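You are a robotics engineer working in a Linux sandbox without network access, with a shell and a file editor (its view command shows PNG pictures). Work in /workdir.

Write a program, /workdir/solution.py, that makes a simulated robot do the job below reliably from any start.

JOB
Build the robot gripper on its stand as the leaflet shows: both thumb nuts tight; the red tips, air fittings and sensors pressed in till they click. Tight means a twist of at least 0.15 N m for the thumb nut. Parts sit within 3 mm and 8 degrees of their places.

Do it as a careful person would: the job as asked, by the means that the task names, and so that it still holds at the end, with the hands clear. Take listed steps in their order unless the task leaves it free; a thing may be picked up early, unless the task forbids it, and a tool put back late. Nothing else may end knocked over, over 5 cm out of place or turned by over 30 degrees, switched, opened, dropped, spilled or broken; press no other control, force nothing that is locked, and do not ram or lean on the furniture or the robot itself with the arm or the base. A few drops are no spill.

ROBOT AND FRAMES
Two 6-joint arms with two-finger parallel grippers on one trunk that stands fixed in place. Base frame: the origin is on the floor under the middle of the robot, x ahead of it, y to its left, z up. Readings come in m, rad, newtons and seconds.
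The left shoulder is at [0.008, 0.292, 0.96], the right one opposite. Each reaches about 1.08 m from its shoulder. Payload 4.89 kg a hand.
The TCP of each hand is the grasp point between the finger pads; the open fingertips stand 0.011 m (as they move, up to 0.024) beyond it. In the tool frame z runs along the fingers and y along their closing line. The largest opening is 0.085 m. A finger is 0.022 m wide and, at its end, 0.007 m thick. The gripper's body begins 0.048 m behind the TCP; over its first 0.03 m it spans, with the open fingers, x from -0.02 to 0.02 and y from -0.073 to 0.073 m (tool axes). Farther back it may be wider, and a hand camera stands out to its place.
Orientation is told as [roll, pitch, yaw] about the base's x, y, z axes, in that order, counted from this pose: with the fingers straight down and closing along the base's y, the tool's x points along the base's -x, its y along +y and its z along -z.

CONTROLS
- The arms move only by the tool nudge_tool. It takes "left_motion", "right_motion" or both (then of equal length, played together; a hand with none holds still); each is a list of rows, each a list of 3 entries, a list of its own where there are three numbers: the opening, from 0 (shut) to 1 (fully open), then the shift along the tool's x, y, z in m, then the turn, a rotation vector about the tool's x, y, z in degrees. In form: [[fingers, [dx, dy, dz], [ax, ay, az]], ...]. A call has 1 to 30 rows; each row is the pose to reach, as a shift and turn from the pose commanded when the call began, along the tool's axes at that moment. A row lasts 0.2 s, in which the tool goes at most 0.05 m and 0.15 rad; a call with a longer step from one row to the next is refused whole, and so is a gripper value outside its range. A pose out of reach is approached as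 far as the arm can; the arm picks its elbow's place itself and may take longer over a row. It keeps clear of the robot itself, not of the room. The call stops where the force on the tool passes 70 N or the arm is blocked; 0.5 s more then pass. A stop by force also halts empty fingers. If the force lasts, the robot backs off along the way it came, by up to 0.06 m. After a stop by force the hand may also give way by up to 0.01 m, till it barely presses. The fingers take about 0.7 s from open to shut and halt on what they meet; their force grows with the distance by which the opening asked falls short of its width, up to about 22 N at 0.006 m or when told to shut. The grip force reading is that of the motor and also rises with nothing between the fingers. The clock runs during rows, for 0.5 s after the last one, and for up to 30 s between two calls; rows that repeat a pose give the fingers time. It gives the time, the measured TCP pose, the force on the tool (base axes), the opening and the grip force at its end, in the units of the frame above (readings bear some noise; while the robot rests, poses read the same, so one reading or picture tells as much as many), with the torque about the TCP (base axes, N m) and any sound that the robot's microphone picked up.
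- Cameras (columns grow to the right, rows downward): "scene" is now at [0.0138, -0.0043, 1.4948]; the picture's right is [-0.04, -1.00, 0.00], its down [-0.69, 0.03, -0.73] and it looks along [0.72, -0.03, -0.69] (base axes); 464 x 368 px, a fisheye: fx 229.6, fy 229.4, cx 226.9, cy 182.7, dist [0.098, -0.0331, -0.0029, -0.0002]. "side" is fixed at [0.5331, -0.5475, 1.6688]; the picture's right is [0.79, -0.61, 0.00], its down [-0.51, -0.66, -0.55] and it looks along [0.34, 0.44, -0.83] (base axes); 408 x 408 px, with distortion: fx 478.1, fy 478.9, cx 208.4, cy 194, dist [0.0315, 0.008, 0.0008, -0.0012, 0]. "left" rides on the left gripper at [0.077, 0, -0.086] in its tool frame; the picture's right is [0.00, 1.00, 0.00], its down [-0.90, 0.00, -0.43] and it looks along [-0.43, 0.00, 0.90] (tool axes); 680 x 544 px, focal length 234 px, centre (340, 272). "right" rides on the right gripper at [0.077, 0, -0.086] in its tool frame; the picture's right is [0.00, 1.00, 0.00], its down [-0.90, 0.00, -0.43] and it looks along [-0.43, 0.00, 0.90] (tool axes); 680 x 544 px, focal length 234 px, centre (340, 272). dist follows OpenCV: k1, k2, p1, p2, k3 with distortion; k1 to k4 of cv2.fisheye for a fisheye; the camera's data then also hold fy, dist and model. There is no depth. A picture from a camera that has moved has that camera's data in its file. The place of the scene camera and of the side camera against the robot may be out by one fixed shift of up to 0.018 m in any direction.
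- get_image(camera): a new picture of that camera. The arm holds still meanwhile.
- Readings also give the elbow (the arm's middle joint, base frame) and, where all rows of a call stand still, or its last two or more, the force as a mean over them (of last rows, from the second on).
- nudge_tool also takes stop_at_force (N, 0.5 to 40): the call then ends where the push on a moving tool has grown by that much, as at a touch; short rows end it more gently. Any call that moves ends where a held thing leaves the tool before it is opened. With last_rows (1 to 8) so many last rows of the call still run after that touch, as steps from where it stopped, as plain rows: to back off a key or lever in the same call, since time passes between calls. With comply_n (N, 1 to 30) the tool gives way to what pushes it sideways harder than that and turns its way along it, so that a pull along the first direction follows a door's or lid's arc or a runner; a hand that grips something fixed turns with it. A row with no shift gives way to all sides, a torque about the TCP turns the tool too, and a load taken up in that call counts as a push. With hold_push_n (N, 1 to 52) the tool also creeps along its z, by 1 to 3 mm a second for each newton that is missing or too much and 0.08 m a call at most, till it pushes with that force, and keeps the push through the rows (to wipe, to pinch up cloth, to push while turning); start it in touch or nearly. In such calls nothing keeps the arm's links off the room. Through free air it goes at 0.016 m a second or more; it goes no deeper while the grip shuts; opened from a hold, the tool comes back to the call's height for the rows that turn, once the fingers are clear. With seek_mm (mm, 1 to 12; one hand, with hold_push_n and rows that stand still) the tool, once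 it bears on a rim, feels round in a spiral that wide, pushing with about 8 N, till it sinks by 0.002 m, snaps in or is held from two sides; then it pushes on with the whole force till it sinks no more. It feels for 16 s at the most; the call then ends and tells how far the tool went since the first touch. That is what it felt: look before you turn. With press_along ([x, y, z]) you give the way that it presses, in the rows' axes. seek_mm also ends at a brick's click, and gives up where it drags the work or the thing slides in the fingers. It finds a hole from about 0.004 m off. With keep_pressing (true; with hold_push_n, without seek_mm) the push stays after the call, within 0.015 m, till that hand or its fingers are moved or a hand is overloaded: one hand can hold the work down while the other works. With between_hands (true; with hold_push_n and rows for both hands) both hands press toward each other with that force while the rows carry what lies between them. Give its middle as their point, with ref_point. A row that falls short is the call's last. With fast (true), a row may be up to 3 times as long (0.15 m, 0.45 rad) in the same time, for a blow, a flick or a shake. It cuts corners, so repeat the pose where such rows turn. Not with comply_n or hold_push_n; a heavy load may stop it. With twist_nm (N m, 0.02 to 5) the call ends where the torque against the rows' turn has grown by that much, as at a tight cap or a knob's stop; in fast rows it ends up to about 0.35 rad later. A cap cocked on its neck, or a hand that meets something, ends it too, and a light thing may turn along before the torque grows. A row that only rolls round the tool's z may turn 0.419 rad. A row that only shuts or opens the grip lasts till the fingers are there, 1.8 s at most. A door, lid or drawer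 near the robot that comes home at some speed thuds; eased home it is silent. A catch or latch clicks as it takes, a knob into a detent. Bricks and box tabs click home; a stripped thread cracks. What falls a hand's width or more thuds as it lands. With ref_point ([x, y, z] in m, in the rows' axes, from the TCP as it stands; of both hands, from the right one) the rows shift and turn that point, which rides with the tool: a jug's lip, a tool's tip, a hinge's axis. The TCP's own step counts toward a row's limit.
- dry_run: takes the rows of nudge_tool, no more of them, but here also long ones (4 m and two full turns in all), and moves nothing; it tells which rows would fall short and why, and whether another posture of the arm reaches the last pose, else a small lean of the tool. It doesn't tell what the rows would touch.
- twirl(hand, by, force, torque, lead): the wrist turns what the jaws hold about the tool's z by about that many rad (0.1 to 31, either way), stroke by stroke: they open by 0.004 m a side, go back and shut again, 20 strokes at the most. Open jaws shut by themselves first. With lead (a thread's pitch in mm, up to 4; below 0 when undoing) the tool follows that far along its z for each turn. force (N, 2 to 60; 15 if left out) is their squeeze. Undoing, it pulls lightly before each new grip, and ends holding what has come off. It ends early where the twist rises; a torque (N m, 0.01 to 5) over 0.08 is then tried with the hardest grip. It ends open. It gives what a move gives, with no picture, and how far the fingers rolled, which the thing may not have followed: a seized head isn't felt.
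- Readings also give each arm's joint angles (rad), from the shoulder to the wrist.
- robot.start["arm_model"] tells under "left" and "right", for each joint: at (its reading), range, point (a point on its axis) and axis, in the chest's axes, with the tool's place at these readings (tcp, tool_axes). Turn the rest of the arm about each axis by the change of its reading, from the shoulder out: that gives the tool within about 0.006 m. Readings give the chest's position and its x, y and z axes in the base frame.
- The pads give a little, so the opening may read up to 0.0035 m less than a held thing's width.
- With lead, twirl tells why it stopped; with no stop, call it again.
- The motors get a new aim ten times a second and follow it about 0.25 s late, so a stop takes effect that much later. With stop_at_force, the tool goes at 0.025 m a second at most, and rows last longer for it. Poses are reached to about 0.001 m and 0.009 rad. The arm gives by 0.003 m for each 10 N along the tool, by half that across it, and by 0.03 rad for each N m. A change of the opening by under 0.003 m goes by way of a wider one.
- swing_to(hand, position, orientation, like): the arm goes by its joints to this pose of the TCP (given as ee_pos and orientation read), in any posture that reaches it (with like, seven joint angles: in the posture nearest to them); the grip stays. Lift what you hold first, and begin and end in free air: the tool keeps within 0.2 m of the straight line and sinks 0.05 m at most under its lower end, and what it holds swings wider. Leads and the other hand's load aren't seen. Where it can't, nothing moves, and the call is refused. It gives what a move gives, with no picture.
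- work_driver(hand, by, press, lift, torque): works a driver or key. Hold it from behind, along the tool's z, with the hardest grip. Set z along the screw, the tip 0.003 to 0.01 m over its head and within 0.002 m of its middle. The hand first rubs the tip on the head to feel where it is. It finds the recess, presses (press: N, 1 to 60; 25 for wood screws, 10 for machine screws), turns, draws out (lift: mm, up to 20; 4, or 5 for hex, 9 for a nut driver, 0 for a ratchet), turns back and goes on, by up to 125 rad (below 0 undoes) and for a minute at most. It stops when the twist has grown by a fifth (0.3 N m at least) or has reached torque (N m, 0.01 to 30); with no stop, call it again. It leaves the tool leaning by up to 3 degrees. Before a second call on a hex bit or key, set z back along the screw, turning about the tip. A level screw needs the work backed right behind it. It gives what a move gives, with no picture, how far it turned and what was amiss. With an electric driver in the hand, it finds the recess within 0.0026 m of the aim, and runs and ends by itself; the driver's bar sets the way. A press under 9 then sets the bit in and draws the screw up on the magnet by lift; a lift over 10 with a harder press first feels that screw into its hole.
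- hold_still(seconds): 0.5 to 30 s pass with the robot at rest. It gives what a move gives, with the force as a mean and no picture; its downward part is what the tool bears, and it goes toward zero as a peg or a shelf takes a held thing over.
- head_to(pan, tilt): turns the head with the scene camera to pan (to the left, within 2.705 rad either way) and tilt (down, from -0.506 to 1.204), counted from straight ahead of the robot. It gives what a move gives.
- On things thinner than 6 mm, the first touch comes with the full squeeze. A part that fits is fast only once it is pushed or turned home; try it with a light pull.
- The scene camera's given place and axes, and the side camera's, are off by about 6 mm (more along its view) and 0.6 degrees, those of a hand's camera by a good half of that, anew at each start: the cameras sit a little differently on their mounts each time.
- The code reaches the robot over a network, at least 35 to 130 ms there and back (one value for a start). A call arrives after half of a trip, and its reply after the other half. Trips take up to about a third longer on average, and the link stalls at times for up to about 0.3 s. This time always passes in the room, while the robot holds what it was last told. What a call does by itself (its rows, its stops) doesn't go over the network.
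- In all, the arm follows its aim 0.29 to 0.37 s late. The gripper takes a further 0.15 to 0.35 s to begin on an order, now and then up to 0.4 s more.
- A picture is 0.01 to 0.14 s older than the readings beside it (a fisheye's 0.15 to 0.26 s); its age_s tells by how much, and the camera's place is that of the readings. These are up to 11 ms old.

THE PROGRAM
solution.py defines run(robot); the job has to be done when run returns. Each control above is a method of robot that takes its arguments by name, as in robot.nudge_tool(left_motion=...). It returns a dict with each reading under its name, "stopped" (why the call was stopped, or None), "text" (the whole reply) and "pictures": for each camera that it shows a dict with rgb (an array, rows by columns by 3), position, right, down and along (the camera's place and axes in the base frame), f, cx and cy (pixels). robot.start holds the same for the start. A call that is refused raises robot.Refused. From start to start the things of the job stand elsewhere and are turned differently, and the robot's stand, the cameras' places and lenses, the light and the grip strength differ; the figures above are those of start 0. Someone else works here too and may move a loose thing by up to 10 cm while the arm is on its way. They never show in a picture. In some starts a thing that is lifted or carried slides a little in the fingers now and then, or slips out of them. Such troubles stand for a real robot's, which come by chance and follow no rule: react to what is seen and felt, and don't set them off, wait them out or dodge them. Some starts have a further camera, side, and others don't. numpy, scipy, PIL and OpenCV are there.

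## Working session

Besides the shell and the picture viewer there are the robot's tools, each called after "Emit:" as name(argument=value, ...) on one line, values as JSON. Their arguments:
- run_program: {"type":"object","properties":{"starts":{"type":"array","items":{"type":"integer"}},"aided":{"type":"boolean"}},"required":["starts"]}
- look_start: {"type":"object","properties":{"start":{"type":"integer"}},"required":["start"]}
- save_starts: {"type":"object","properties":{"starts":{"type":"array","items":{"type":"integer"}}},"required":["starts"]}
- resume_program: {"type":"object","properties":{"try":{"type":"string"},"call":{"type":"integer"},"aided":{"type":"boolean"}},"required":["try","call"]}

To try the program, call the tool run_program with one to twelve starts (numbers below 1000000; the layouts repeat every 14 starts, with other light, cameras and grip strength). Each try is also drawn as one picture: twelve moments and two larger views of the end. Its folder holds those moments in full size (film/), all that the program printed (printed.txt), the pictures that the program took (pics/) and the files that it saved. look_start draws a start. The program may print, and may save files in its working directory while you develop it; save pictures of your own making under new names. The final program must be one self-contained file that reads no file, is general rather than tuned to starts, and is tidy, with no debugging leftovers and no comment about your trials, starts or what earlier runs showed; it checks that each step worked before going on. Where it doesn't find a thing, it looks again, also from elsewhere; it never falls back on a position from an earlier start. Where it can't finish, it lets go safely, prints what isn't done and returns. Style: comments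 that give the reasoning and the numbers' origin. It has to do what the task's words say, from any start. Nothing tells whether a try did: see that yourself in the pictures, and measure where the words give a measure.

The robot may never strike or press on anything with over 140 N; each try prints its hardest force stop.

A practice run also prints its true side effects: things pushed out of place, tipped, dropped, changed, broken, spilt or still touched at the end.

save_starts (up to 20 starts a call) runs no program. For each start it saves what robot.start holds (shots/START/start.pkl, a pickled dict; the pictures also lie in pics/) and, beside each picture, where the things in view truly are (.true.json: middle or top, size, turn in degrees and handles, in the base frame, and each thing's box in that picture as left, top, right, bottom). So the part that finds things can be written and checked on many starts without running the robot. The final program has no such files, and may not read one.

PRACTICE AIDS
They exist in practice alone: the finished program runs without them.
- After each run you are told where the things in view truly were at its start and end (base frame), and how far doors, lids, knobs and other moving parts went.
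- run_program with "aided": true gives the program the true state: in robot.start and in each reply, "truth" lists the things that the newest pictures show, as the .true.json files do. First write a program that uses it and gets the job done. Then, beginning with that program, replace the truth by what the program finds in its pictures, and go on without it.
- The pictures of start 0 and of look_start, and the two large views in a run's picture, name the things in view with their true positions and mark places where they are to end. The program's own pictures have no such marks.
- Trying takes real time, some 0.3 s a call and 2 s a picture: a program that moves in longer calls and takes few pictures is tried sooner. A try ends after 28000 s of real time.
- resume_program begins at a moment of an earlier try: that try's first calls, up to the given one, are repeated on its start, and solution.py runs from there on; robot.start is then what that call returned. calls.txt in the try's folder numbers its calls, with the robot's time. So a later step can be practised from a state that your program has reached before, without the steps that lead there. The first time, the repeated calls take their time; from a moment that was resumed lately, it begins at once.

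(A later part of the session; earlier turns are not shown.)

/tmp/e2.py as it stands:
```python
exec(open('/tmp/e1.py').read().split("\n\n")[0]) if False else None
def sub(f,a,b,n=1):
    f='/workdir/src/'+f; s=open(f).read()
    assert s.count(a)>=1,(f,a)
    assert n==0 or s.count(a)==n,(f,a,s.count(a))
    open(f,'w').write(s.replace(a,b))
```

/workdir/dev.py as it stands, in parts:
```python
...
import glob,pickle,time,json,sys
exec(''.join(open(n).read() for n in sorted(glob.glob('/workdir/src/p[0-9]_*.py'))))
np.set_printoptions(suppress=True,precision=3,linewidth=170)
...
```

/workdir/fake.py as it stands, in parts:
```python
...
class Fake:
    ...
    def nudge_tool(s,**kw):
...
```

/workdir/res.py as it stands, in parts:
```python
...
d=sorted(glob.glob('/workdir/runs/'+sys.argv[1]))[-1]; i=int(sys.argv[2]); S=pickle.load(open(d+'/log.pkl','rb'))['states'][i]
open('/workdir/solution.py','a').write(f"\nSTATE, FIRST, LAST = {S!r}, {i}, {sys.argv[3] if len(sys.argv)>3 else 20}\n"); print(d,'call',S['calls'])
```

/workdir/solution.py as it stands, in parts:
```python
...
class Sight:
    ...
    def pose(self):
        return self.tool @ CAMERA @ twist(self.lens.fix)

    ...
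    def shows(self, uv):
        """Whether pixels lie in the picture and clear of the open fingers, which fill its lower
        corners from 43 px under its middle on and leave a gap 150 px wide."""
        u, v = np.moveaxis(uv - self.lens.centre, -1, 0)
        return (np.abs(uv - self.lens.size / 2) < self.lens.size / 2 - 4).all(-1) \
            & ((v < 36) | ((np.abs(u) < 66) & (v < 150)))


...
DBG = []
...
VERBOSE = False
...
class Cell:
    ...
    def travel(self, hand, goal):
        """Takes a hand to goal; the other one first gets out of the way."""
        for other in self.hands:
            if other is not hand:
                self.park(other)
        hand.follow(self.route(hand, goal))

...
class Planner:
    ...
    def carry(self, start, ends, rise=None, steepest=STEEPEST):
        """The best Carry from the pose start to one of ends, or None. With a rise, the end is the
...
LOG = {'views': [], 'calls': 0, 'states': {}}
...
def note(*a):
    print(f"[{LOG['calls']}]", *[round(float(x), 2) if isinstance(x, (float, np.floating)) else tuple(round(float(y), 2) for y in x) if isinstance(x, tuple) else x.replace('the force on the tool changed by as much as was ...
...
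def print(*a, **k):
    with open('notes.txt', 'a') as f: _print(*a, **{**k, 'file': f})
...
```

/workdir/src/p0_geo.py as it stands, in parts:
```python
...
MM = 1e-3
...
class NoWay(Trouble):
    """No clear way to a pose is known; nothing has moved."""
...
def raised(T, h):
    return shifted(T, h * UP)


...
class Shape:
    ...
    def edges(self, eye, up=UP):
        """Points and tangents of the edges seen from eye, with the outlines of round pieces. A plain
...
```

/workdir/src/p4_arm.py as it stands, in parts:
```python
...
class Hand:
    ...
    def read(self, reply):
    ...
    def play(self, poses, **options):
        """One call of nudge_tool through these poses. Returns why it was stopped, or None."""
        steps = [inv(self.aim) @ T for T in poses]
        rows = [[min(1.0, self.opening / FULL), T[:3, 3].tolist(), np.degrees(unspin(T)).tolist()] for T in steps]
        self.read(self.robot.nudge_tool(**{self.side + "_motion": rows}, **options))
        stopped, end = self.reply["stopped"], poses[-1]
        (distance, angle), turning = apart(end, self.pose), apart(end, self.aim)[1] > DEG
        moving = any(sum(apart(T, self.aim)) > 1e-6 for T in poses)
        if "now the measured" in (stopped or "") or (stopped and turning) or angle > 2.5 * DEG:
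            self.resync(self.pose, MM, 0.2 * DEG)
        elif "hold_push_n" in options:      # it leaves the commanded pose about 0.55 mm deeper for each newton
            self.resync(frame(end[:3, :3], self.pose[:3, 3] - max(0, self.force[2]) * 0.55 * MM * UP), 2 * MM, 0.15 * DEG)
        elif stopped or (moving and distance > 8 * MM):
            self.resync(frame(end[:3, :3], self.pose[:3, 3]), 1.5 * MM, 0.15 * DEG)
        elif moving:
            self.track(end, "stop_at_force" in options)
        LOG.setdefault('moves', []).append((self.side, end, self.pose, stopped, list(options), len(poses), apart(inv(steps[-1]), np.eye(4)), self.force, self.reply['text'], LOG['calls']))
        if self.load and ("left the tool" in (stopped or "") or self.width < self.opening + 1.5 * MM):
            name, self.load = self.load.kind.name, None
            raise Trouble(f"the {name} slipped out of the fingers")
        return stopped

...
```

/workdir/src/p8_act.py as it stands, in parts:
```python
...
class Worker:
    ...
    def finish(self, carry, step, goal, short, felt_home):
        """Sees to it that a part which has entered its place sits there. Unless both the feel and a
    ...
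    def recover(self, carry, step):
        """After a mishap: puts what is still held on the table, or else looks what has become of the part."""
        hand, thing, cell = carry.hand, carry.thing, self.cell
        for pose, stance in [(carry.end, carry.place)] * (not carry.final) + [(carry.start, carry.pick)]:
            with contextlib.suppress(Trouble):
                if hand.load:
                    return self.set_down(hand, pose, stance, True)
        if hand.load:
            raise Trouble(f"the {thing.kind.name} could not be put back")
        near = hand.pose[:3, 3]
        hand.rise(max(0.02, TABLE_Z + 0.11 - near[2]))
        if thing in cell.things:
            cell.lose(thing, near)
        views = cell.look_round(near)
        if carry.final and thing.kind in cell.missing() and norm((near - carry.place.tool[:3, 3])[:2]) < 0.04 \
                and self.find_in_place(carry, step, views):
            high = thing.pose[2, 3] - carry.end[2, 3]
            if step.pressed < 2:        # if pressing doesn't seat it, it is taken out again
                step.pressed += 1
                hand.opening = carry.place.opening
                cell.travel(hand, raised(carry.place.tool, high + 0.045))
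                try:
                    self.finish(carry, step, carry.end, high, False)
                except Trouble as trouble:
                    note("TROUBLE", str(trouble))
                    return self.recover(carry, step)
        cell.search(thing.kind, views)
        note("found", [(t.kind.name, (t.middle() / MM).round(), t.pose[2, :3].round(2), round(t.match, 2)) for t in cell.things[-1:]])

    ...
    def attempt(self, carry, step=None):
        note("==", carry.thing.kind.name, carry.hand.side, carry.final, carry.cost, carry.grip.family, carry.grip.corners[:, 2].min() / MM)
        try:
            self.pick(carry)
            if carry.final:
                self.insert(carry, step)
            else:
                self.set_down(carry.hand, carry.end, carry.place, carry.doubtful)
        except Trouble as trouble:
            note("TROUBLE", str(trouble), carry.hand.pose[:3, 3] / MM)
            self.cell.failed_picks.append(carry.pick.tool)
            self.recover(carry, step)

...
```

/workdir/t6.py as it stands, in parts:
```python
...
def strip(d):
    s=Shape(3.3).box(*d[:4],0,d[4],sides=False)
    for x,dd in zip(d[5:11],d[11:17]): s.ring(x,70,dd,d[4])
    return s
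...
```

```bash
cd /workdir && cat src/p1_parts.py
```

```text
# ---------------------------------------------------------------- the things of the job
# All sizes are in mm, measured from close pictures. Edges are rounded, so the heights of the
# drawn edges lie a little under the full heights.

TABLE_Z = 0.74
METAL, DARK, RED, BLUE, YELLOW, TABLE = range(6)


def stand_shape():
    """Its frame: origin on the table under its middle, x along the studs, y toward the leaflet."""
    s = Shape(2.5).box(-84.3, 84.3, -54.4, 54.4, 0, 9.4, sides=False)
    s.box(-57.6, 57.6, -27.65, 27.65, 9.4, 29.5, sides=False)
    s.faint.loop(rect(-45, 45, -48, -36), 10).loop(rect(-39, 39, -44.5, -39.5), 10)     # a label and its print
    for a in (-1, 1):
        s.ring(22 * a, 0, 11.05, 29.5).rod(47 * a, 0, 5.75, 29.5, 102.2)
        for b in (-1, 1):
            s.ring(76 * a, 46 * b, 8.75, 13).ring(76 * a, 46 * b, 4.2, 13)
    return s


def leaflet_shape():
    """The leaflet on its easel; origin in the middle of its lower edge."""
    s = Shape(8).solid(np.array([[x, y, z] for x in (-210, 210)
                                 for y, z in ((0, 0), (144, 267), (192, 267), (192, 0))]))
    face = np.array([[-210, 0, 2], [210, 0, 2], [210, 143, 267], [-210, 143, 267]])
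    for a, b in zip(face, np.roll(face, -1, 0)):
        s.line(a, b)
    return s


def strip_shape():
    """The black strip with six holes, which the job doesn't need."""
    s = Shape(3).box(-110, 110, -20, 20, 0, 16.6, DARK, sides=False)
    for x, d in zip(range(-90, 91, 36), (10.6, 10.6, 8.4, 8.4, 12.6, 12.6)):
        s.ring(x, 0, d, 16.6)
    return s


def adapter_shape():
    s = Shape(2.2).box(-57.7, 57.7, -27.9, 27.9, 0, 13.2, BLUE, sides=False)
    for a, z in itertools.product((-1, 1), (0, 13.2)):
        s.ring(47 * a, 0, 6.4, z).ring(22 * a, 0, 10, z)
    return s


def housing_shape():
    s = Shape(2.2).box(-87.5, 87.5, -27.8, 27.8, 0, 17.5, METAL, sides=False).rod(0, 0, 5.6, 17.5, 35)
    pocket = np.array([(35.4, -21.8), (35.4, -8.2), (13, -8.2), (13, 8.2), (35.4, 8.2), (35.4, 21.8)])
    for poly in (rect(-57.6, 57.6, -27.8, 27.8), np.vstack([pocket, -pocket])):
        s.loop(poly, 29.3).faint.walls(poly, 17.5, 29.3)
    for a in (-1, 1):
        for wall in ((-57.6, 57.6, 21.8, 27.8), (35.4, 57.6, -21.8, 21.8), (13, 35.4, -8.2, 8.2)):
            s.prism(a * rect(*wall), 17.5, 29.3, METAL)
        s.ring(47 * a, 0, 6.6, 29.3).ring(47 * a, 0, 6.6, 0)
        for y, outer, inner in ((13.9, 20.7, 11.9), (-13.9, 16.7, 7.1)):    # yellow port, blue port
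            s.ring(74.7 * a, y * a, outer, 17.6).ring(74.7 * a, y * a, inner, 17.6).ring(74.7 * a, y * a, inner, 0)
    return s


def cover_shape():
    s = Shape(2.2).box(-57.5, 57.5, -27.6, 27.6, 0, 7.2, DARK)
    for a, z in itertools.product((-1, 1), (0, 7.2)):
        s.ring(47 * a, 0, 6.6, z).loop(a * rect(6.8, 31.4, 8.5, 21.6), z)
    return s.ring(0, 0, 12.3, 0).ring(0, 0, 12.3, 7.2)


def turned_shape(*pieces, bore=None):
    """A round part from its pieces (diameter, top, paint), bottom up."""
    s, bottom = Shape(1.3), 0
    for d, top, paint in pieces:
        s.rod(0, 0, d, bottom, top, paint)
        bottom = top
    return s.ring(0, 0, bore, bottom).ring(0, 0, bore, 0) if bore else s


STAND, LEAFLET = stand_shape(), leaflet_shape()
# The table and the wall behind it, in the stand's frame.
ROOM = Shape(8).box(-429, 429, -263.5, 333, -40, 0, sides=False).prism(rect(-2000, 2000, 335, 600), -700, 2000)
UNSEEN = Shape().prism(rect(-429, 429, -263, 333), 0, 62)       # where parts may stand, till that is known
OVER_STAND = Shape().prism(rect(-84, 84, -54, 54), 0, 500)
IDLE_HAND = Shape().prism(rect(-130, 130, -130, 130), -320, 30)     # a hand and its wrist, tool frame


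def faces(width, z0, z1, breadth=0, angle=90, middle=(0, 0), cost=0.0):
    """A pair of faces to grip, width apart along the direction angle; round ones have no breadth.
    Their own frame has its y across them."""
    return [(width, (z0, z1), breadth, flat(middle[0] * MM, middle[1] * MM, 0, (angle - 90) * DEG), cost)]


def block(x, y, dx, dy, z0, z1):
    """The grips on a block. Those across its corners serve only to fetch it from the edge of reach."""
    across = math.atan2(dy, dx) / DEG
    return (faces(dy, z0, z1, dx - 2, 90, (x, y)) + faces(dx, z0, z1, dy - 2, 0, (x, y), 0.3)
            + [faces(math.hypot(dx, dy) - 1, z0, z1, 0, a, (x, y), 4.0)[0] for a in (across, -across)])


def ends(height, size, x=0, y=0):
    """The grip on a part's top and underside, on a patch of this size."""
    return [(height, (-size / 2, size / 2), size, frame(spin([90 * DEG, 0, 0]), np.array([x, y, height / 2]) * MM), 0.3)]


DIRECTIONS = Rotation.random(300, 0).apply(UP)


class Kind:
    """A kind of part. Its frame: origin in the middle of its underside, z up as it is mounted.
    ways: how many turns about z leave it the same (0: all); reversible: the same upside down;
    free: how high over its underside the fingertips must stay for it to go home;
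    spare: further faces, by which it can be got out of an awkward place."""

    def __init__(self, name, count, shape, ways, faces, free, spare=(), reversible=False):
        self.name, self.count, self.shape, self.ways = name, count, shape, ways
        self.faces, self.free, self.spare, self.reversible = faces, free * MM, spare, reversible
        self.paint = np.bincount(shape.paint, minlength=5) / len(shape.paint)
        self.middle = shape.skin.mean(0)        # near enough to its centre of mass
        self.size = np.ptp(shape.corners, axis=0).max()
        self.balls = np.pad(np.vstack([shape.corners, shape.skin[::len(shape.skin) // 60]]), ((0, 0), (0, 1)))
        self.flip = frame(np.diag([1, -1, -1]), [0, 0, shape.corners[:, 2].max()])
        self.rests = self.find_rests()

    def lying(self, R):
        """The pose with these axes in which it touches a table, its middle over the origin."""
        return frame(R, np.r_[-(R @ self.middle)[:2], -(self.shape.corners @ R[2]).min()])

    def uprightness(self, T):
        return abs(T[2, 2]) if self.reversible else T[2, 2]

    def find_rests(self):
        """Poses in which it can lie on a table, upright first: on those faces of its hull from
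        which it would have to be tipped by 6 degrees or more."""
        hull, rests = ConvexHull(self.shape.corners), []
        for normal in sorted(np.unique(hull.equations[:, :3].round(6), axis=0), key=lambda n: n[2]):
            twins = [normal * [a, a, b] for a in ((1, -1) if self.ways == 2 else (1,))
                     for b in ((1, -1) if self.reversible else (1,))]
            if any(abs(n[2] + T[2, 2]) < 0.02 if self.ways == 0 else n @ T[2, :3] < -0.99 for n in twins for T in rests):
                continue
            T = self.lying(Rotation.align_vectors([-UP], [normal])[0].as_matrix())
            P = apply(T, self.shape.corners)
            foot = cv2.convexHull((P[P[:, 2] < 0.3 * MM, :2] / MM).astype(np.float32))
            if cv2.pointPolygonTest(foot, (0, 0), True) * MM > math.tan(6 * DEG) * apply(T, self.middle)[2]:
                rests.append(T)
        return rests

    def tilts(self, rest):
        """Poses on an edge from which it falls into this rest: 15 degrees short of balancing."""
        axis = unit(np.cross(UP, rest[:3, 2])) if abs(rest[2, 2]) < 0.98 else rest[:3, 1]
        for quarter in range(4):
            hinge = spin(90 * DEG * quarter * UP) @ axis
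            poses = [self.lying(spin(tilt * DEG * hinge) @ rest[:3, :3]) for tilt in range(0, 90, 5)]
            balanced = np.argmax(np.r_[np.diff([apply(T, self.middle)[2] for T in poses]), 0] <= 0)
            if balanced > 4:
                yield poses[balanced - 3]

    def outlines(self):
        """For each of DIRECTIONS, 48 of the edge points that are seen from there, with their tangents."""
        seen = [np.hstack(self.shape.edges(self.middle + 0.25 * d)) for d in DIRECTIONS]
        return np.array([E[np.linspace(0, len(E) - 1, 48).astype(int)] for E in seen], np.float32)

    def turns(self, step=15):
        """The turns that leave it the same; those of a round part step degrees apart."""
        turns = np.array([flat(0, 0, 0, a * DEG) for a in range(0, 360, 360 // self.ways if self.ways else step)])
        return np.concatenate([turns, turns @ self.flip]) if self.reversible else turns


DOWEL = Kind("dowel", 2, turned_shape((9.9, 26.8, METAL)), 0, faces(10, 1, 27), 17, ends(28, 7), reversible=True)
ADAPTER = Kind("adapter plate", 1, adapter_shape(), 2, faces(56, 1, 13, 16), 2,
               faces(56, 1, 13, 60) + ends(14, 20, 0, 16), reversible=True)
HOUSING = Kind("housing", 1, housing_shape(), 2, faces(56, 6, 29, 16), 6, faces(56, 1, 29, 60) + ends(30, 14, 0, 20))
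PINION = Kind("pinion", 1, turned_shape((18.6, 10.2, YELLOW), (11, 19.7, YELLOW), bore=5.9), 0,
              faces(12, 11, 20) + faces(17.5, 1, 10, cost=0.3), 13, ends(20, 8))
RACK = Kind("rack", 2, Shape().box(-31.7, 31.7, -5.8, 6.5, 0, 11, METAL).box(11, 27.3, -5.8, 6.5, 11, 32.6, METAL), 1,
            block(19.1, 0.3, 16.3, 13, 12, 33), 14,
            faces(13, 1, 11, 50, 90, (0, 0.3)) + faces(64, 1, 11, 11, 0) + ends(34, 12, 19.1) + ends(11.5, 12, -5))
COVER = Kind("cover plate", 1, cover_shape(), 2, faces(56, 1, 7, 16), 1.2, faces(56, 1, 7, 60) + ends(8, 20, 0, 16))
COLLAR = Kind("collar", 2, turned_shape((15.8, 8.4, DARK), bore=6.6), 0, faces(16, 1, 8), 1.5, ends(9, 11), reversible=True)
NUT = Kind("thumb nut", 2, turned_shape((16, 4.6, YELLOW), (21.4, 17.1, YELLOW), bore=5.8), 0,
           faces(21.2, 6, 17), 8.5, ends(18, 12))
FINGER = Kind("finger", 2, Shape().box(-12, 12, -17, 16.7, 0, 17.5, METAL).box(-4.9, 4.9, -17, -0.8, 17.5, 58.6, METAL), 1,
              block(0, -8.8, 10, 16.4, 24, 52), 24, block(0, 0, 24, 34, 1, 17)[:2] + ends(60, 9, 0, -8.8))
TIP = Kind("red tip", 2, Shape().box(-8.2, 8.2, -11.2, 11.2, 0, 20.3, RED).loop(rect(-5.2, 5.2, -8.4, 8.4), 0), 2,
           block(0, 0, 17, 23, 3, 20), 3, ends(22, 14))
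SENSOR = Kind("sensor", 2, turned_shape((11, 3.5, YELLOW), (11.3, 18, METAL), (16, 22, METAL), (12.4, 35.3, METAL),
                                        (13.2, 46.3, YELLOW)), 0, faces(14, 27, 47), 27, faces(11.5, 1, 18) + ends(48, 8))
FITTING = Kind("air fitting", 2, turned_shape((7.1, 12.5, YELLOW), (13.2, 21.7, METAL), (13, 32.8, DARK),
                                              (13.8, 36.9, BLUE), bore=4.9), 0, faces(13.8, 22, 37), 22, ends(38, 6))
KINDS = [DOWEL, ADAPTER, HOUSING, PINION, RACK, COVER, COLLAR, NUT, FINGER, TIP, SENSOR, FITTING]
STRIP = Kind("strip", 1, strip_shape(), 2, [], 0)
STRIP.rests = STRIP.rests[:1]
RISE = 12 * MM      # the cover plate starts on a rest this high
RISER = Shape().box(-49, 49, -11, 11, 0, 2).box(-42, -34, -21, 21, 0, 12).box(34, 42, -21, 21, 0, 12)
```

```bash
cd /workdir && cat src/p3_find.py
```

```text
# ---------------------------------------------------------------- finding parts

class Thing:
    """A part, with its pose as last seen or felt. It isn't sure if it lies askew or on something else."""

    def __init__(self, kind, pose, sure=True):
        self.kind, self.pose, self.sure = kind, pose, sure
        self.match, self.mounted = 1.0, False
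        self.dbg = ()

    def middle(self):
        return apply(self.pose, self.kind.middle)

    def solids(self):
        return self.kind.shape.solids_at(self.pose)

    def upright(self):
        return self.kind.uprightness(self.pose) > 0.98

    def confirm(self, views, cover):
        """How well the pictures show it about where it is thought to be. Its pose stays unless they
        put it 1.5 mm or more aside: a single picture misjudges rounded edges by up to 1 mm."""
        seen = settle(Thing(self.kind, self.pose), views, cover)
        moves = norm(apply(seen.pose, self.kind.shape.corners) - apply(self.pose, self.kind.shape.corners), axis=1)
        self.match = seen.match
        self.dbg = (seen.match, (seen.middle() - self.middle()) / MM, apart(seen.pose, self.pose)[1] / DEG)
        if seen.match > 0.45 and moves.max() > 1.5 * MM:
            self.pose = seen.pose
        return seen.match

    def refit(self, views, cover, shifts, turns, reaches=(6, 4, 3, 2, 2)):
        """Fits its whole pose, which may be out by these shifts (mm) and turns (degrees) in its own axes."""
        start = self.pose
        x, self.match = fit(self.kind.shape, lambda x: start @ twist(x), np.zeros(6),
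                            np.r_[np.multiply(shifts, MM), np.multiply(turns, DEG)], views, reaches, cover)
        self.dbg = (self.match, x[:3] / MM, x[3:] / DEG)
        if self.match > 0.45:
            self.pose = start @ twist(x)
        return self.match > 0.45

    def overlaps(self, solids):
        """Whether a good share of it would lie inside these solids."""
        flesh = self.kind.shape.skin[::3] - MM * self.kind.shape.facing[::3]
        return len(solids) and (depth_in(solids, apply(self.pose, flesh)).min(1) < 0).mean() > 0.06


def occupancy(views, points, blind):
    """For a grid of points, how surely something stands at each: it must look unlike the table
    from all sides, and two pictures must show it. Also the mean paints seen there."""
    total, logs, paints, count = 1e-6, 0, 0, 0
    for view in views:
        uv, coarse = view.project(points), points[::4, ::4]
        behind = hidden(blind, coarse.reshape(-1, 3), view.eye()).reshape(coarse.shape[:2])
        weight = view.shows(uv) * np.exp(-((points - view.eye()) ** 2).sum(2) / 0.3 ** 2)
        weight *= cv2.resize(behind.astype(np.float32), weight.shape[::-1]) < 0.5
        seen = sample(view.paints, uv) / 255
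        total, count = total + weight, count + (weight > 0.02)
        logs, paints = logs + weight * np.log(1.03 - seen[..., TABLE]), paints + weight[..., None] * seen
    return np.exp(logs / total) * (count >= 2), paints / total[..., None]


def best_views(views, point, cover, count):
    """The nearest pictures that show a point, from directions as different as may be."""
    above = point + [[0, 0, 0.005], [0, 0, 0.03]]
    worth = np.array([v.shows(v.project(above)).all() / norm(v.eye() - point) ** 2
                      * (1 - 0.45 * hidden(cover, above, v.eye()).sum()) for v in views])
    directions, chosen = unit(np.array([v.eye() - point for v in views])), []
    while len(chosen) < count and worth.max() > 1.0:
        chosen.append(worth.argmax())
        worth = worth * (1 - np.exp((directions @ directions[chosen[-1]] - 1) / 0.04))
    return [views[i] for i in chosen]


def paint_evidence(shape, poses, views, every=1):
    """For each pose, how well the pictures show the paints of the faces that are turned to them:
    -0.4 where they show something else, 0.6 where all agrees; and the area that this covers."""
    P, facing, paint = shape.skin[::every], shape.facing[::every], shape.paint[::every]
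    X = P @ poses[:, :3, :3].transpose(0, 2, 1) + poses[:, None, :3, 3]
    facing = facing @ poses[:, :3, :3].transpose(0, 2, 1)
    total, area = 0, 1e-6
    for view in views:
        uv = view.project(X)
        weight = np.maximum(0, (unit(view.eye() - X) * facing).sum(2) - 0.15) * view.shows(uv)
        if len(poses) == 1:
            weight = weight * ~hidden(shape.planes, P, apply(inv(poses[0]), view.eye()))
        u, v = np.moveaxis(np.clip(np.round(uv), 0, view.lens.size - 1).astype(int), -1, 0)
        total, area = total + (weight * (view.paints[v, u, paint] / 255 - 0.4)).sum(1), area + weight.sum(1)
    return total / area, area * every * shape.step ** 2 / len(views)


def settle(thing, views, cover, leeway=0.004):
    """Fits a part's place on the surface it lies on, within leeway of where it is thought to be.
    thing.match becomes the share of its edges that were found."""
    pivot = flat(*thing.middle())
    lying = inv(pivot) @ thing.pose
    turns = not (thing.kind.ways == 0 and abs(thing.pose[2, 2]) > 0.98)

    def pose_of(x):
        return pivot @ flat(x[0], x[1], 0, x[2]) @ lying

    shift = max(MM, leeway / 5)
    scanned = scan(thing.kind.shape, pose_of, [shift, shift, min(4 * DEG, 2.5 * shift / thing.kind.size)],
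                   [round(leeway / shift)] * 2 + [4 * turns], views, cover)
    thing.match = -1
    for start in (scanned, 0 * scanned):        # edges that lie close together can mislead the scan
        x, match = fit(thing.kind.shape, pose_of, start, [0.003, 0.003, 0.1 if turns else 1e-5], views, (3, 2, 2), cover)
        if match > thing.match:
            thing.pose, thing.match = pose_of(x), match
        if match > 0.6:
            break
    return thing


def right_way_round(thing, views):
    """A red tip's ends differ only by the socket, which looks about half as bright as its rim."""
    def darkness(T):
        total = 0
        for view in views:
            middle, rim = (view.project(apply(T, np.c_[ngon(0, 0, 2) * size, np.zeros(12)] * MM)) for size in ((2, 4), (6.8, 10)))
            facing = max(0, unit(T[:3, 3] - view.eye()) @ T[:3, 2] - 0.15) * view.shows(rim).all()
            total += facing * (0.85 - np.median(sample(view.rgb, middle)[:, 0]) / (1 + np.median(sample(view.rgb, rim)[:, 0])))
        return total

    if thing.kind is TIP:
        thing.pose = max(thing.pose, thing.pose @ TIP.flip, key=darkness)
    return thing


def identify(point, kinds, views, cover):
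    """The part that best explains what the pictures show round a point of the surface, or None.
    Every way in which each kind can lie is tried by its colours, the best ones by their edges."""
    guesses = []
    for kind in kinds:
        step = max(0.003, kind.size / 22)
        shifts = [(x, y, 0) for x in range(-2, 3) for y in range(-2, 3) if x * x + y * y < 8]
        for rest, lift in itertools.product(kind.rests, (0, RISE) if kind is COVER else (0,)):
            standing = abs(rest[2, 2]) > 0.98
            span = 1 if standing and kind.ways == 0 else 180 if standing and kind.ways == 2 else 360
            turns = np.array([flat(*point + lift * UP, a * DEG) @ rest for a in range(0, span, 15 if kind.size < 0.1 else 8)])
            poses = np.repeat(turns, len(shifts), 0)
            poses[:, :3, 3] += np.tile(shifts, (len(turns), 1)) * step
            evidence, area = paint_evidence(kind.shape, poses, views[:3], len(kind.shape.skin) // 90 | 1)
            scores = (evidence * np.sqrt(area)).reshape(len(turns), -1) * (1.3 if rest is kind.rests[0] else 1)
            for _ in range(min(3 if rest is kind.rests[0] else 1, len(turns))):
                turn, shift = np.unravel_index(scores.argmax(), scores.shape)
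                guesses.append((scores.max(), Thing(kind, poses[turn * len(shifts) + shift]), step))
                scores[np.arange(turn - 1, turn + 2) % len(turns)] = -99

    def rated(thing, step):
        settle(thing, views, cover, 1.3 * step)
        evidence, area = (a[0] for a in paint_evidence(thing.kind.shape, thing.pose[None], views))
        score = (thing.match - 0.4 + 0.4 * evidence + 0.05 * (abs(thing.pose[2, 2]) > 0.98)) * area ** 0.3
        thing.dbg = (round(float(thing.match), 2), round(float(evidence), 2))
        DBG.append((round(float(score), 2), thing.kind.name, thing.pose[2, :3].round(1).tolist(), *thing.dbg))
        # A part shows over half of its edges and most of its paints; other things seldom both.
        return score * (thing.match > 0.45 and thing.match + evidence / 2 > 0.65 and not thing.overlaps(cover)), thing

    found = [rated(thing, step) for score, thing, step in sorted(guesses, key=lambda g: -g[0])[:10] if score > 0]
    for score, thing in sorted(found, key=lambda f: -f[0])[:2]:
        if score > 0 and abs(thing.pose[2, 2]) < 0.98:      # the colours hardly tell which way a fallen part points
            pivot = flat(*thing.middle())
            found.append(rated(Thing(thing.kind, pivot @ flat(0, 0, 0, math.pi) @ inv(pivot) @ thing.pose), 0.004))
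    score, best = max(found, key=lambda f: f[0], default=(0, None))
    return settle(right_way_round(best, views), views, cover) if score > 0 else None


def edge_evidence(kind, poses, views, fields):
    """For each pose, how well the part's edges lie along those of the fields, one for each picture."""
    R, t, total = poses[:, :3, :3].astype(np.float32), poses[:, None, :3, 3].astype(np.float32), 0
    for view, field in zip(views, fields):
        outline = kind.outlines[((((view.eye() - t) @ R)[:, 0] - kind.middle) @ DIRECTIONS.T).argmax(1)]
        X = outline[..., :3] @ R.transpose(0, 2, 1) + t
        uv = view.project(X)
        u, v = np.moveaxis(view.project(X + MM * outline[..., 3:] @ R.transpose(0, 2, 1)) - uv, -1, 0)
        ridge = sample(field, uv)
        total = total + ((ridge[..., 0] * (v * v - u * u) - 2 * ridge[..., 1] * u * v) / (u * u + v * v + 0.02)).mean(1)
    return total / len(views)


def strange_edges(view, kind, known, cover):
    """The picture's edges, less those of the known (shape, pose) and of the hand. For a coloured
    kind the rims of its colours count half: knurls and teeth have edges all over."""
    open_view = view.shows(np.dstack(np.meshgrid(*map(np.arange, view.lens.size)))).astype(np.uint8)[..., None]
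    field = view.ridges * open_view
    for shape, pose in known:
        for u, v in np.vstack([view.outline(s, pose, cover)[1] for s in (shape, shape.faint)]).round().astype(int):
            cv2.circle(field, (u, v), 2, (0, 0), -1)
    if kind.paint[METAL] > 0.1:
        return field
    colour = cv2.GaussianBlur(view.paints[..., kind.paint.argmax()].astype(np.float32) / 100, (0, 0), 0.8)
    return (field + ridges(np.dstack([colour, colour])) * open_view) / 2


def hunt(kind, views, fields, ground, spots, cover):
    """Likely poses of a part that lies in any way on anything, each as (worth, Thing). ground is a
    grid of points on top of all that is known; the part's middle is sought over spots. Poses are
    drawn by chance and let down onto the ground, the best ones improved in ever smaller steps."""
    rng, tries = np.random.default_rng(0), 4000 + 20 * len(spots)
    axes = inv(np.array([ground[0, 1] - ground[0, 0], ground[1, 0] - ground[0, 0]])[:, :2])
    heights, probes = ground[..., 2].astype(np.float32), kind.balls[:, :3] - kind.middle

    def turned(R, spread):
        return Rotation.from_rotvec(rng.normal(size=(len(R), 3)) * spread).as_matrix() @ R

    def let_down(R, middles, leeway):
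        P = probes @ R.transpose(0, 2, 1)
        z = (sample(heights, (P[..., :2] + middles[:, None, :2] - ground[0, 0, :2]) @ axes) - P[..., 2]).max(1)
        poses = np.tile(np.eye(4), (len(R), 1, 1))
        poses[:, :3, :3] = R
        poses[:, :3, 3] = np.c_[middles[:, :2], np.clip(middles[:, 2], z - leeway, z + leeway)] - R @ kind.middle
        return poses

    def rate(R, middles, leeway, blur):
        soft = [cv2.GaussianBlur(field, (0, 0), blur) * math.hypot(1, blur) for field in fields]
        lots = [let_down(R[i:i + 5000], middles[i:i + 5000], leeway) for i in range(0, len(R), 5000)]
        return np.concatenate(lots), np.concatenate([
            edge_evidence(kind, T, views, soft) + 0.4 * paint_evidence(kind.shape, T, views, len(kind.shape.skin) // 40 | 1)[0]
            for T in lots])

    R = turned(np.array(kind.rests)[rng.integers(len(kind.rests), size=tries), :3, :3], [0, 0, 9])
    R = turned(R, np.outer(rng.choice([0, 0.4], tries), [1, 1, 0]))       # half of them lean
    poses, scores = rate(R, spots[rng.integers(len(spots), size=tries)], 0, 2.5)
    for share, step, blur in ((1, 4, 2.5), (0.7, 3, 2), (0.5, 2.5, 1.5), (0.25, 2, 1.5), (0.15, 1.5, 1), (0.1, 1, 0.7), (0.05, 0.6, 0.5)):
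        poses = poses[np.argsort(-scores)]
        R, middles = poses[:, :3, :3], poses[:, :3, 3] + poses[:, :3, :3] @ kind.middle
        cells = np.c_[middles / (6 * MM), 2 * R[:, :, 2], 1.5 * R[:, :, 0] * (kind.ways > 0)].round()
        keep = np.sort(np.unique(cells, axis=0, return_index=True)[1])[:5 + int(share * tries / 200)]   # no two alike
        steps = np.tile(np.linspace(0, 1.4 * step * MM, 40), len(keep))[:, None]
        poses, scores = rate(turned(np.repeat(R[keep], 40, 0), steps / (kind.size / 2)),
                             np.repeat(middles[keep], 40, 0) + rng.normal(size=(len(steps), 3)) * steps, 2.5 * MM, blur)
        best = scores.reshape(-1, 40).argmax(1) + 40 * np.arange(len(keep))
        poses, scores = poses[best], scores[best]
    found = []
    for i in np.argsort(-scores)[:4]:
        thing = right_way_round(Thing(kind, poses[i], sure=False), views)
        thing.refit(views, cover, (2, 2, 2), (5, 5, 5 if kind.ways else 1e-3), (2, 2))
        # A match counts for less where most of the part would be out of sight.
        shown = np.mean([len(v.outline(kind.shape, thing.pose, cover)[0])
                         / (1 + len(kind.shape.edges(apply(inv(thing.pose), v.eye()))[0])) for v in views])
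        found.append((scores[i] + thing.match * min(1, shown / 0.55), thing))
    return found


def bed_down(thing, views, cover, table):
    """If a part's pose is about one of its rests on the bare table, it is taken to be just that."""
    for rest, turn in itertools.product(thing.kind.rests, thing.kind.turns(3)):
        T = thing.pose @ turn
        R = Rotation.align_vectors([UP], [T[:3, :3] @ rest[2, :3]])[0].as_matrix()
        pose = shifted(thing.kind.lying(R @ T[:3, :3]), np.r_[thing.middle()[:2], table])
        if R[2, 2] > math.cos(5 * DEG) and abs(apply(pose, thing.kind.middle)[2] - thing.middle()[2]) < 3 * MM:
            lying = settle(Thing(thing.kind, pose), views, cover)
            if lying.match > max(0.4, thing.match - 0.08):
                thing.pose, thing.sure = lying.pose, True
            return


DBG = []


def detect(views, points, blind, known, wanted):
    """The wanted parts (a list of kinds) that the pictures show over a grid of points (2 mm apart)
    of the table. blind hides the table; known is all that is known to stand on it. The big parts
    go first; then sensors and fittings by their caps, since their stems mirror the table."""
    found, cover = [], known
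    low = occupancy(views, points + 6 * MM * UP, blind)
    rounds = [([k for k in wanted if k.size > 0.1], 6 * MM, None, 8, 0.55), ([SENSOR], 44 * MM, YELLOW, 1.5, 0.55),
              ([FITTING], 36 * MM, BLUE, 1.5, 0.4), ([k for k in wanted if k.size < 0.1], 6 * MM, None, 2, 0.2)]

    def sought(kinds):      # a poor match may yet be bettered
        return [k for k in dict.fromkeys(kinds) if sum(t.kind is k and t.match > 0.58 for t in found) < wanted.count(k)]

    for kinds, height, cap, blur, least in rounds:
        if not sought(kinds):
            continue
        filled, paints = low if cap is None else occupancy(views, points + height * UP, blind)
        filled = filled * (1 if cap is None else paints[..., cap])
        tried, fresh = np.zeros(filled.shape, bool), cover
        for _ in range(12 + 3 * len(kinds)):
            for solid, z in itertools.product(fresh, (2 * MM, 12 * MM, height)):
                filled[(points @ solid[:, :3].T + z * solid[:, 2] - solid[:, 3]).max(2) < 5 * MM] = 0
            peaks, fresh = cv2.GaussianBlur(filled, (0, 0), blur) * ~tried, []
            if not sought(kinds) or peaks.max() < least:
                break
            # From the peak to the middle of the blob round it.
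            at = points[np.unravel_index(peaks.argmax(), peaks.shape)]
            tried |= norm(points - at, axis=2) < (4 + 4.5 * blur) * MM
            blobs = cv2.connectedComponents((peaks > 0.55 * peaks.max()).astype(np.uint8))[1]
            blob = (blobs == blobs.flat[peaks.argmax()]) & (norm(points - at, axis=2) < 25 * blur * MM)
            middle, seen = points[blob].mean(0), np.average(paints[blob], 0, filled[blob] + 1e-6)
            likely = [k for k in sought(kinds) if seen @ np.r_[k.paint > 0.08, 0] > 0.15]
            for seed in [middle] + [at] * int(norm(at - middle) > 4 * MM):
                near = best_views(views, seed, cover, 4)
                DBG.clear()
                thing = identify(seed, likely, near, cover) if len(near) > 1 else None
                if VERBOSE: print(cap, seed, round(peaks.max(), 2), len(near), sorted(DBG, reverse=True)[:2])
                if thing:
                    thing.dbg += (round(float(peaks.max()), 2),)
                    # What was taken for a small part may turn out to be a piece of this one.
                    fresh = thing.solids()
                    found = [t for t in found if not t.overlaps(fresh)] + [thing]
                    for poorer in sorted((t for t in found if t.kind is thing.kind), key=lambda t: -t.match)[wanted.count(thing.kind):]:
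                        found.remove(poorer)
                    cover = np.concatenate([known] + [t.solids() for t in found])
                    break
    return found


VERBOSE = False


def place_leaflet(views, start):
    """The leaflet's pose; it is loose, and may stand some centimetres from start. Its rim is where
    white, which holds more blue than table or wall, begins: printed lines have white on both sides."""
    rim, along = LEAFLET.points[::2], LEAFLET.tangents[::2]
    inward = LEAFLET.points.mean(0) - rim
    inward = unit(inward - along * (inward * along).sum(1, keepdims=True))
    blues = [np.log(view.rgb[..., 2].astype(np.float32) + 8) for view in views]

    def contrast(poses):
        total = 0
        for view, blue in zip(views, blues):
            inner, outer = (view.project(P @ poses[:, :3, :3].transpose(0, 2, 1) + poses[:, None, :3, 3])
                            for P in (rim + 4 * MM * inward, rim - 4 * MM * inward))
            total += (np.clip(sample(blue, inner) - sample(blue, outer), -0.15, 0.15) * view.shows(outer)).sum(1)
        return total

    for ranges in (((102, 6), (36, 4), (7.5, 1.5)), ((6, 2), (4, 1), (1.5, 0.5))):     # mm, mm, degrees: span and step
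        poses = np.array([start @ flat(x * MM, y * MM, 0, a * DEG)
                          for x, y, a in itertools.product(*(np.arange(-span, span + 0.1, step) for span, step in ranges))])
        scores = contrast(poses)
        if scores.max() > 1.2 * contrast(start[None])[0] + 3:       # 3 is what 30 cm of rim give in one picture
            start = poses[scores.argmax()]
    x, _ = fit(LEAFLET, lambda x: start @ flat(x[0], x[1], 0, x[2]), np.zeros(3), [0.002, 0.002, 0.01], views, (3, 2))
    return start @ flat(x[0], x[1], 0, x[2])
```

```bash
cd /workdir && cat > /tmp/ed.py <<'EOF'
exec(open('/tmp/e2.py').read())
s=open('src/p0_geo.py').read()
s='''"""Builds the robot gripper on its stand, step by step as the leaflet shows.

1. Both hand cameras find the stand and are calibrated on it. The fixed cameras aren't used: their
   places are known only to some 6 mm, and a dowel covers but a few of their pixels.
2. Pictures from over the table show where each part lies. Parts are told by their colours, and
   placed by fitting their edges.
3. For each step, a hand and a grip are chosen that suit both where the part lies and where it goes.
   If there is none, the part is first set down somewhere better.
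4. The part is lowered into its place by feel and pushed till it is home or clicks; a nut is spun
   down and twisted tight. A picture, and in doubt a press on its top, then tell whether it sits.
5. A part that has slipped or was moved is looked for anew, in whatever way it has come to lie.
"""
'''+s.lstrip('\n')
open('src/p0_geo.py','w').write(s)
sub('p4_arm.py','''        self.read(self.robot.nudge_tool(**{self.side + "_motion": rows}, **options))
''','''        try:
            self.read(self.robot.nudge_tool(**{self.side + "_motion": rows}, **options))
        except self.robot.Refused as refusal:
            raise NoWay(f"a move of the {self.side} arm was refused: {refusal}") from refusal
''')
sub('p8_act.py','''                hand.opening = carry.place.opening
                cell.travel(hand, raised(carry.place.tool, high + 0.045))
                try:
                    self.finish(carry, step, carry.end, high, False)
                except Trouble as trouble:
                    note("TROUBLE", str(trouble))
                    return self.recover(carry, step)
''','''                hand.opening = carry.place.opening
                try:
                    cell.travel(hand, raised(carry.place.tool, high + 0.045))
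                    self.finish(carry, step, carry.end, high, False)
                except Trouble as trouble:
                    print("Trying again:", trouble)
                    return self.recover(carry, step)
''')
sub('p8_act.py','''            note("TROUBLE", str(trouble), carry.hand.pose[:3, 3] / MM)
''','''            note("TROUBLE", str(trouble), carry.hand.pose[:3, 3] / MM)
            print("Trying again:", trouble)
''')
EOF
python3 /tmp/ed.py; cat > mk.py <<'EOF'
import re,sys,glob
DEV=re.compile(r'\s*(note\(|LOG[.\[]|e = err\(|DBG|if VERBOSE|VERBOSE =|(self|thing)\.dbg )')
dev=sys.argv[1:]
parts=[]
for f in sorted(glob.glob('/workdir/src/p[0-9]_*.py')):
    L=open(f).read().strip('\n').split('\n')
    parts.append('\n'.join(l for l in L if dev or not DEV.match(l)))
s=re.sub(r'\n{4,}','\n\n\n','\n\n\n'.join(parts)+'\n')
for d in dev: s+=open(f'/workdir/src/dev_{d}.py').read()
open('/workdir/solution.py','w').write(s)
EOF
cat > build.sh <<'EOF'
#!/bin/bash
cd /workdir && python3 mk.py "$@" && python3 -m py_compile solution.py && wc -l solution.py
EOF
./build.sh; grep -n "note\|LOG\|dbg\|DBG\|VERBOSE\|err(\|extras" solution.py; awk 'length>125' solution.py | wc -l;  awk '{print length}' solution.py | sort -n | tail -3; python3 -m pyflakes solution.py 2>&1 | head; wc -c solution.py; grep -h "static\|recentre" runs/022*/notes.txt | head -50
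```

```text
2124 solution.py
13
133
136
138
python3.13: No module named pyflakes
114603 solution.py
[392] static [ 0.07 -0.04  0.19]
[430] static [-0.01  0.04  0.23]
[298] static [-0.01 -0.05  0.24]
[336] static [ 0.01 -0.01  0.25]
[379] recentre -1.96 0.34 [ 0.  -0.9  0.5]
[324] static [ 0.01 -0.03  0.18]
[361] static [-0.02 -0.01  0.22]
[280] static [-0.01 -0.02  0.18]
[317] static [-0.03  0.05  0.24]
[320] static [0.03 0.   0.22]
[359] static [ 0.07 -0.06  0.21]
[387] recentre 2.42 0.32 [-1.2 -0.1 -0.6]
[269] static [-0.2   0.01  0.27]
[309] static [ 0.06 -0.06  0.21]
[404] recentre -1.16 -0.97 [ 2.2 -2.1  1.7]
[257] static [-0.03  0.01  0.18]
[293] static [-0.02  0.02  0.19]
[403] recentre 2.08 1.05 [1.5 0.8 3.9]
[322] static [0.05 0.01 0.17]
[359] static [-0.02  0.    0.24]
[385] recentre 1.04 0.35 [ 4.3 -0.8 -0.9]
[429] recentre 1.17 -1.32 [ 1.7 -0.7  0.4]
[452] recentre 1.62 1.0 [ 1.3  0.2 -0.6]
```

```bash
cd /workdir && grep -h "twist\|static\|twirl" runs/022_start{25,36,51,52}/notes.txt | cut -c1-230 | head -60
```

```text
[269] twirl None [   8.5   -4.1   -0.1    6.3   -3.8 -140.3] 32.0 fingers rolled: 18.151 | strokes: 7
[272] twirl None [   6.1   -5.     0.6    5.8   -2.9 -140.5] 32.0 fingers rolled: 18.151 | strokes: 7
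[275] twirl the twist at the wrist rose to the torque asked for [  5.5   2.6   3.4   2.4  -1.5 -50.9] 32.0 fingers rolled: 0.628 | strokes: 2
[279] twist stopped in row 16: the torque grew by the amount asked; the commanded pose is now the measured one [  1.2   6.3   0.    0.3  -0.2 -41.8] 20.8 [ 1.   0.5 -0.3] [-0.01  0.02 -0.13] 
[280] static [-0.01 -0.02  0.18]
[306] twirl None [  -0.2   -0.1   -0.5   -0.     0.8 -149.3] 31.6 fingers rolled: 18.326 | strokes: 7
[309] twirl None [   0.4   -0.    -0.3    0.2    0.3 -150.1] 31.5 fingers rolled: 18.326 | strokes: 7
[312] twirl the twist at the wrist rose to the torque asked for [ 0.2 -0.   2.5  0.   0.1  8.1] 31.8 fingers rolled: 0.663 | strokes: 2
[316] twist stopped in row 8: the torque grew by the amount asked; the commanded pose is now the measured one [  0.1   0.1   0.1  -0.    0.1 -19.4] 20.7 [0.1 0.  0.3] [-0.01  0.   -0.04] 
[317] static [-0.03  0.05  0.24]
[258] twirl None [   0.1    0.1   -1.    -0.2   -0.8 -149.7] 31.7 fingers rolled: 18.326 | strokes: 7
[261] twirl None [  -0.1    0.     0.2   -0.8   -0.7 -149.1] 31.7 fingers rolled: 18.326 | strokes: 7
[264] twirl the twist at the wrist rose to the torque asked for [ 0.1 -0.1  2.6  0.2 -0.2  7.8] 31.7 fingers rolled: 0.663 | strokes: 2
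[268] twist stopped in row 8: the torque grew by the amount asked; the commanded pose is now the measured one [ -0.1  -0.2   0.3   0.   -0.1 -20.1] 20.9 [0.2 0.8 0. ] [-0.06  0.   -0.09] 
[269] static [-0.2   0.01  0.27]
[296] twirl None [   0.1    0.1    0.2   -0.3   -0.8 -159.3] 31.4 fingers rolled: 18.5 | strokes: 7
[300] twirl None [  -0.1    0.    -0.     0.6   -0.8 -159.6] 32.1 fingers rolled: 18.5 | strokes: 7
[304] twirl the twist at the wrist rose to the torque asked for [-0.1 -0.3  2.9  0.  -0.1 25.8] 32.1 fingers rolled: 0.489 | strokes: 2
[308] twist stopped in row 7: the torque grew by the amount asked; the commanded pose is now the measured one [ -0.1   0.1  -0.4   0.   -0.1 -17.8] 20.7 [-0.3  0.7  0.3] [-0.02  0.02 -0.11] 
[309] static [ 0.06 -0.06  0.21]
[246] twirl None [   1.6    0.2   -0.1    6.1   -1.5 -150.5] 32.1 fingers rolled: 18.326 | strokes: 7
[249] twirl None [   0.3   -0.2   -0.4    7.6   -1.5 -150.1] 32.1 fingers rolled: 18.326 | strokes: 7
[252] twirl the twist at the wrist rose to the torque asked for [ 0.4  0.1  2.3 -1.1  0.3 16.6] 32.1 fingers rolled: 0.506 | strokes: 2
[256] twist stopped in row 15: the torque grew by the amount asked; the commanded pose is now the measured one [  0.4   0.6   0.1  -0.1   0.  -38.4] 20.3 [ 0.5 -0.1  0.1] [-0.01 -0.05 -0.12] 
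[257] static [-0.03  0.01  0.18]
[282] twirl None [  -0.2   -0.     0.4    0.4   -0.5 -140.3] 32.2 fingers rolled: 18.151 | strokes: 7
[285] twirl None [   0.     0.2    0.3   -0.1   -0.8 -139.9] 32.2 fingers rolled: 18.151 | strokes: 7
[288] twirl the twist at the wrist rose to the torque asked for [  0.3   0.5   2.2   0.2   0.  -77.5] 32.2 fingers rolled: 1.065 | strokes: 3
[292] twist stopped in row 8: the torque grew by the amount asked; the commanded pose is now the measured one [  0.   -0.   -0.1  -0.2   0.4 -19.5] 20.4 [ 0.3  0.1 -0.5] [-0.04  0.01 -0.16] 
[293] static [-0.02  0.02  0.19]
[310] twirl None [   0.2   -0.     0.5    0.9    0.2 -150.4] 31.9 fingers rolled: 18.326 | strokes: 7
[313] twirl None [  -0.6   -0.4    0.2   -0.1    0.2 -159.8] 31.9 fingers rolled: 18.5 | strokes: 7
[317] twirl the twist at the wrist rose to the torque asked for [ 0.5 -0.   2.3 -0.1 -0.1 13.2] 31.9 fingers rolled: 0.681 | strokes: 2
[321] twist stopped in row 9: the torque grew by the amount asked; the commanded pose is now the measured one [ -0.1   0.1  -0.2  -0.1  -0.1 -23.2] 20.2 [-0.2 -0.2  0. ] [ 0.02 -0.05 -0.17] 
[322] static [0.05 0.01 0.17]
[348] twirl None [   0.4    0.1    0.6   -0.5   -0.7 -149.8] 32.0 fingers rolled: 18.326 | strokes: 7
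[351] twirl None [   0.     0.1   -0.6    0.3   -1.1 -149.8] 32.0 fingers rolled: 18.326 | strokes: 7
[354] twirl the twist at the wrist rose to the torque asked for [ 0.2  0.   2.7 -0.  -0.1  4.9] 32.0 fingers rolled: 0.681 | strokes: 2
[358] twist stopped in row 7: the torque grew by the amount asked; the commanded pose is now the measured one [  0.3   0.   -0.8  -0.1   0.3 -17.6] 21.0 [-0.8 -0.5 -0.4] [ 0.05  0.02 -0.19] 
[359] static [-0.02  0.    0.24]
```

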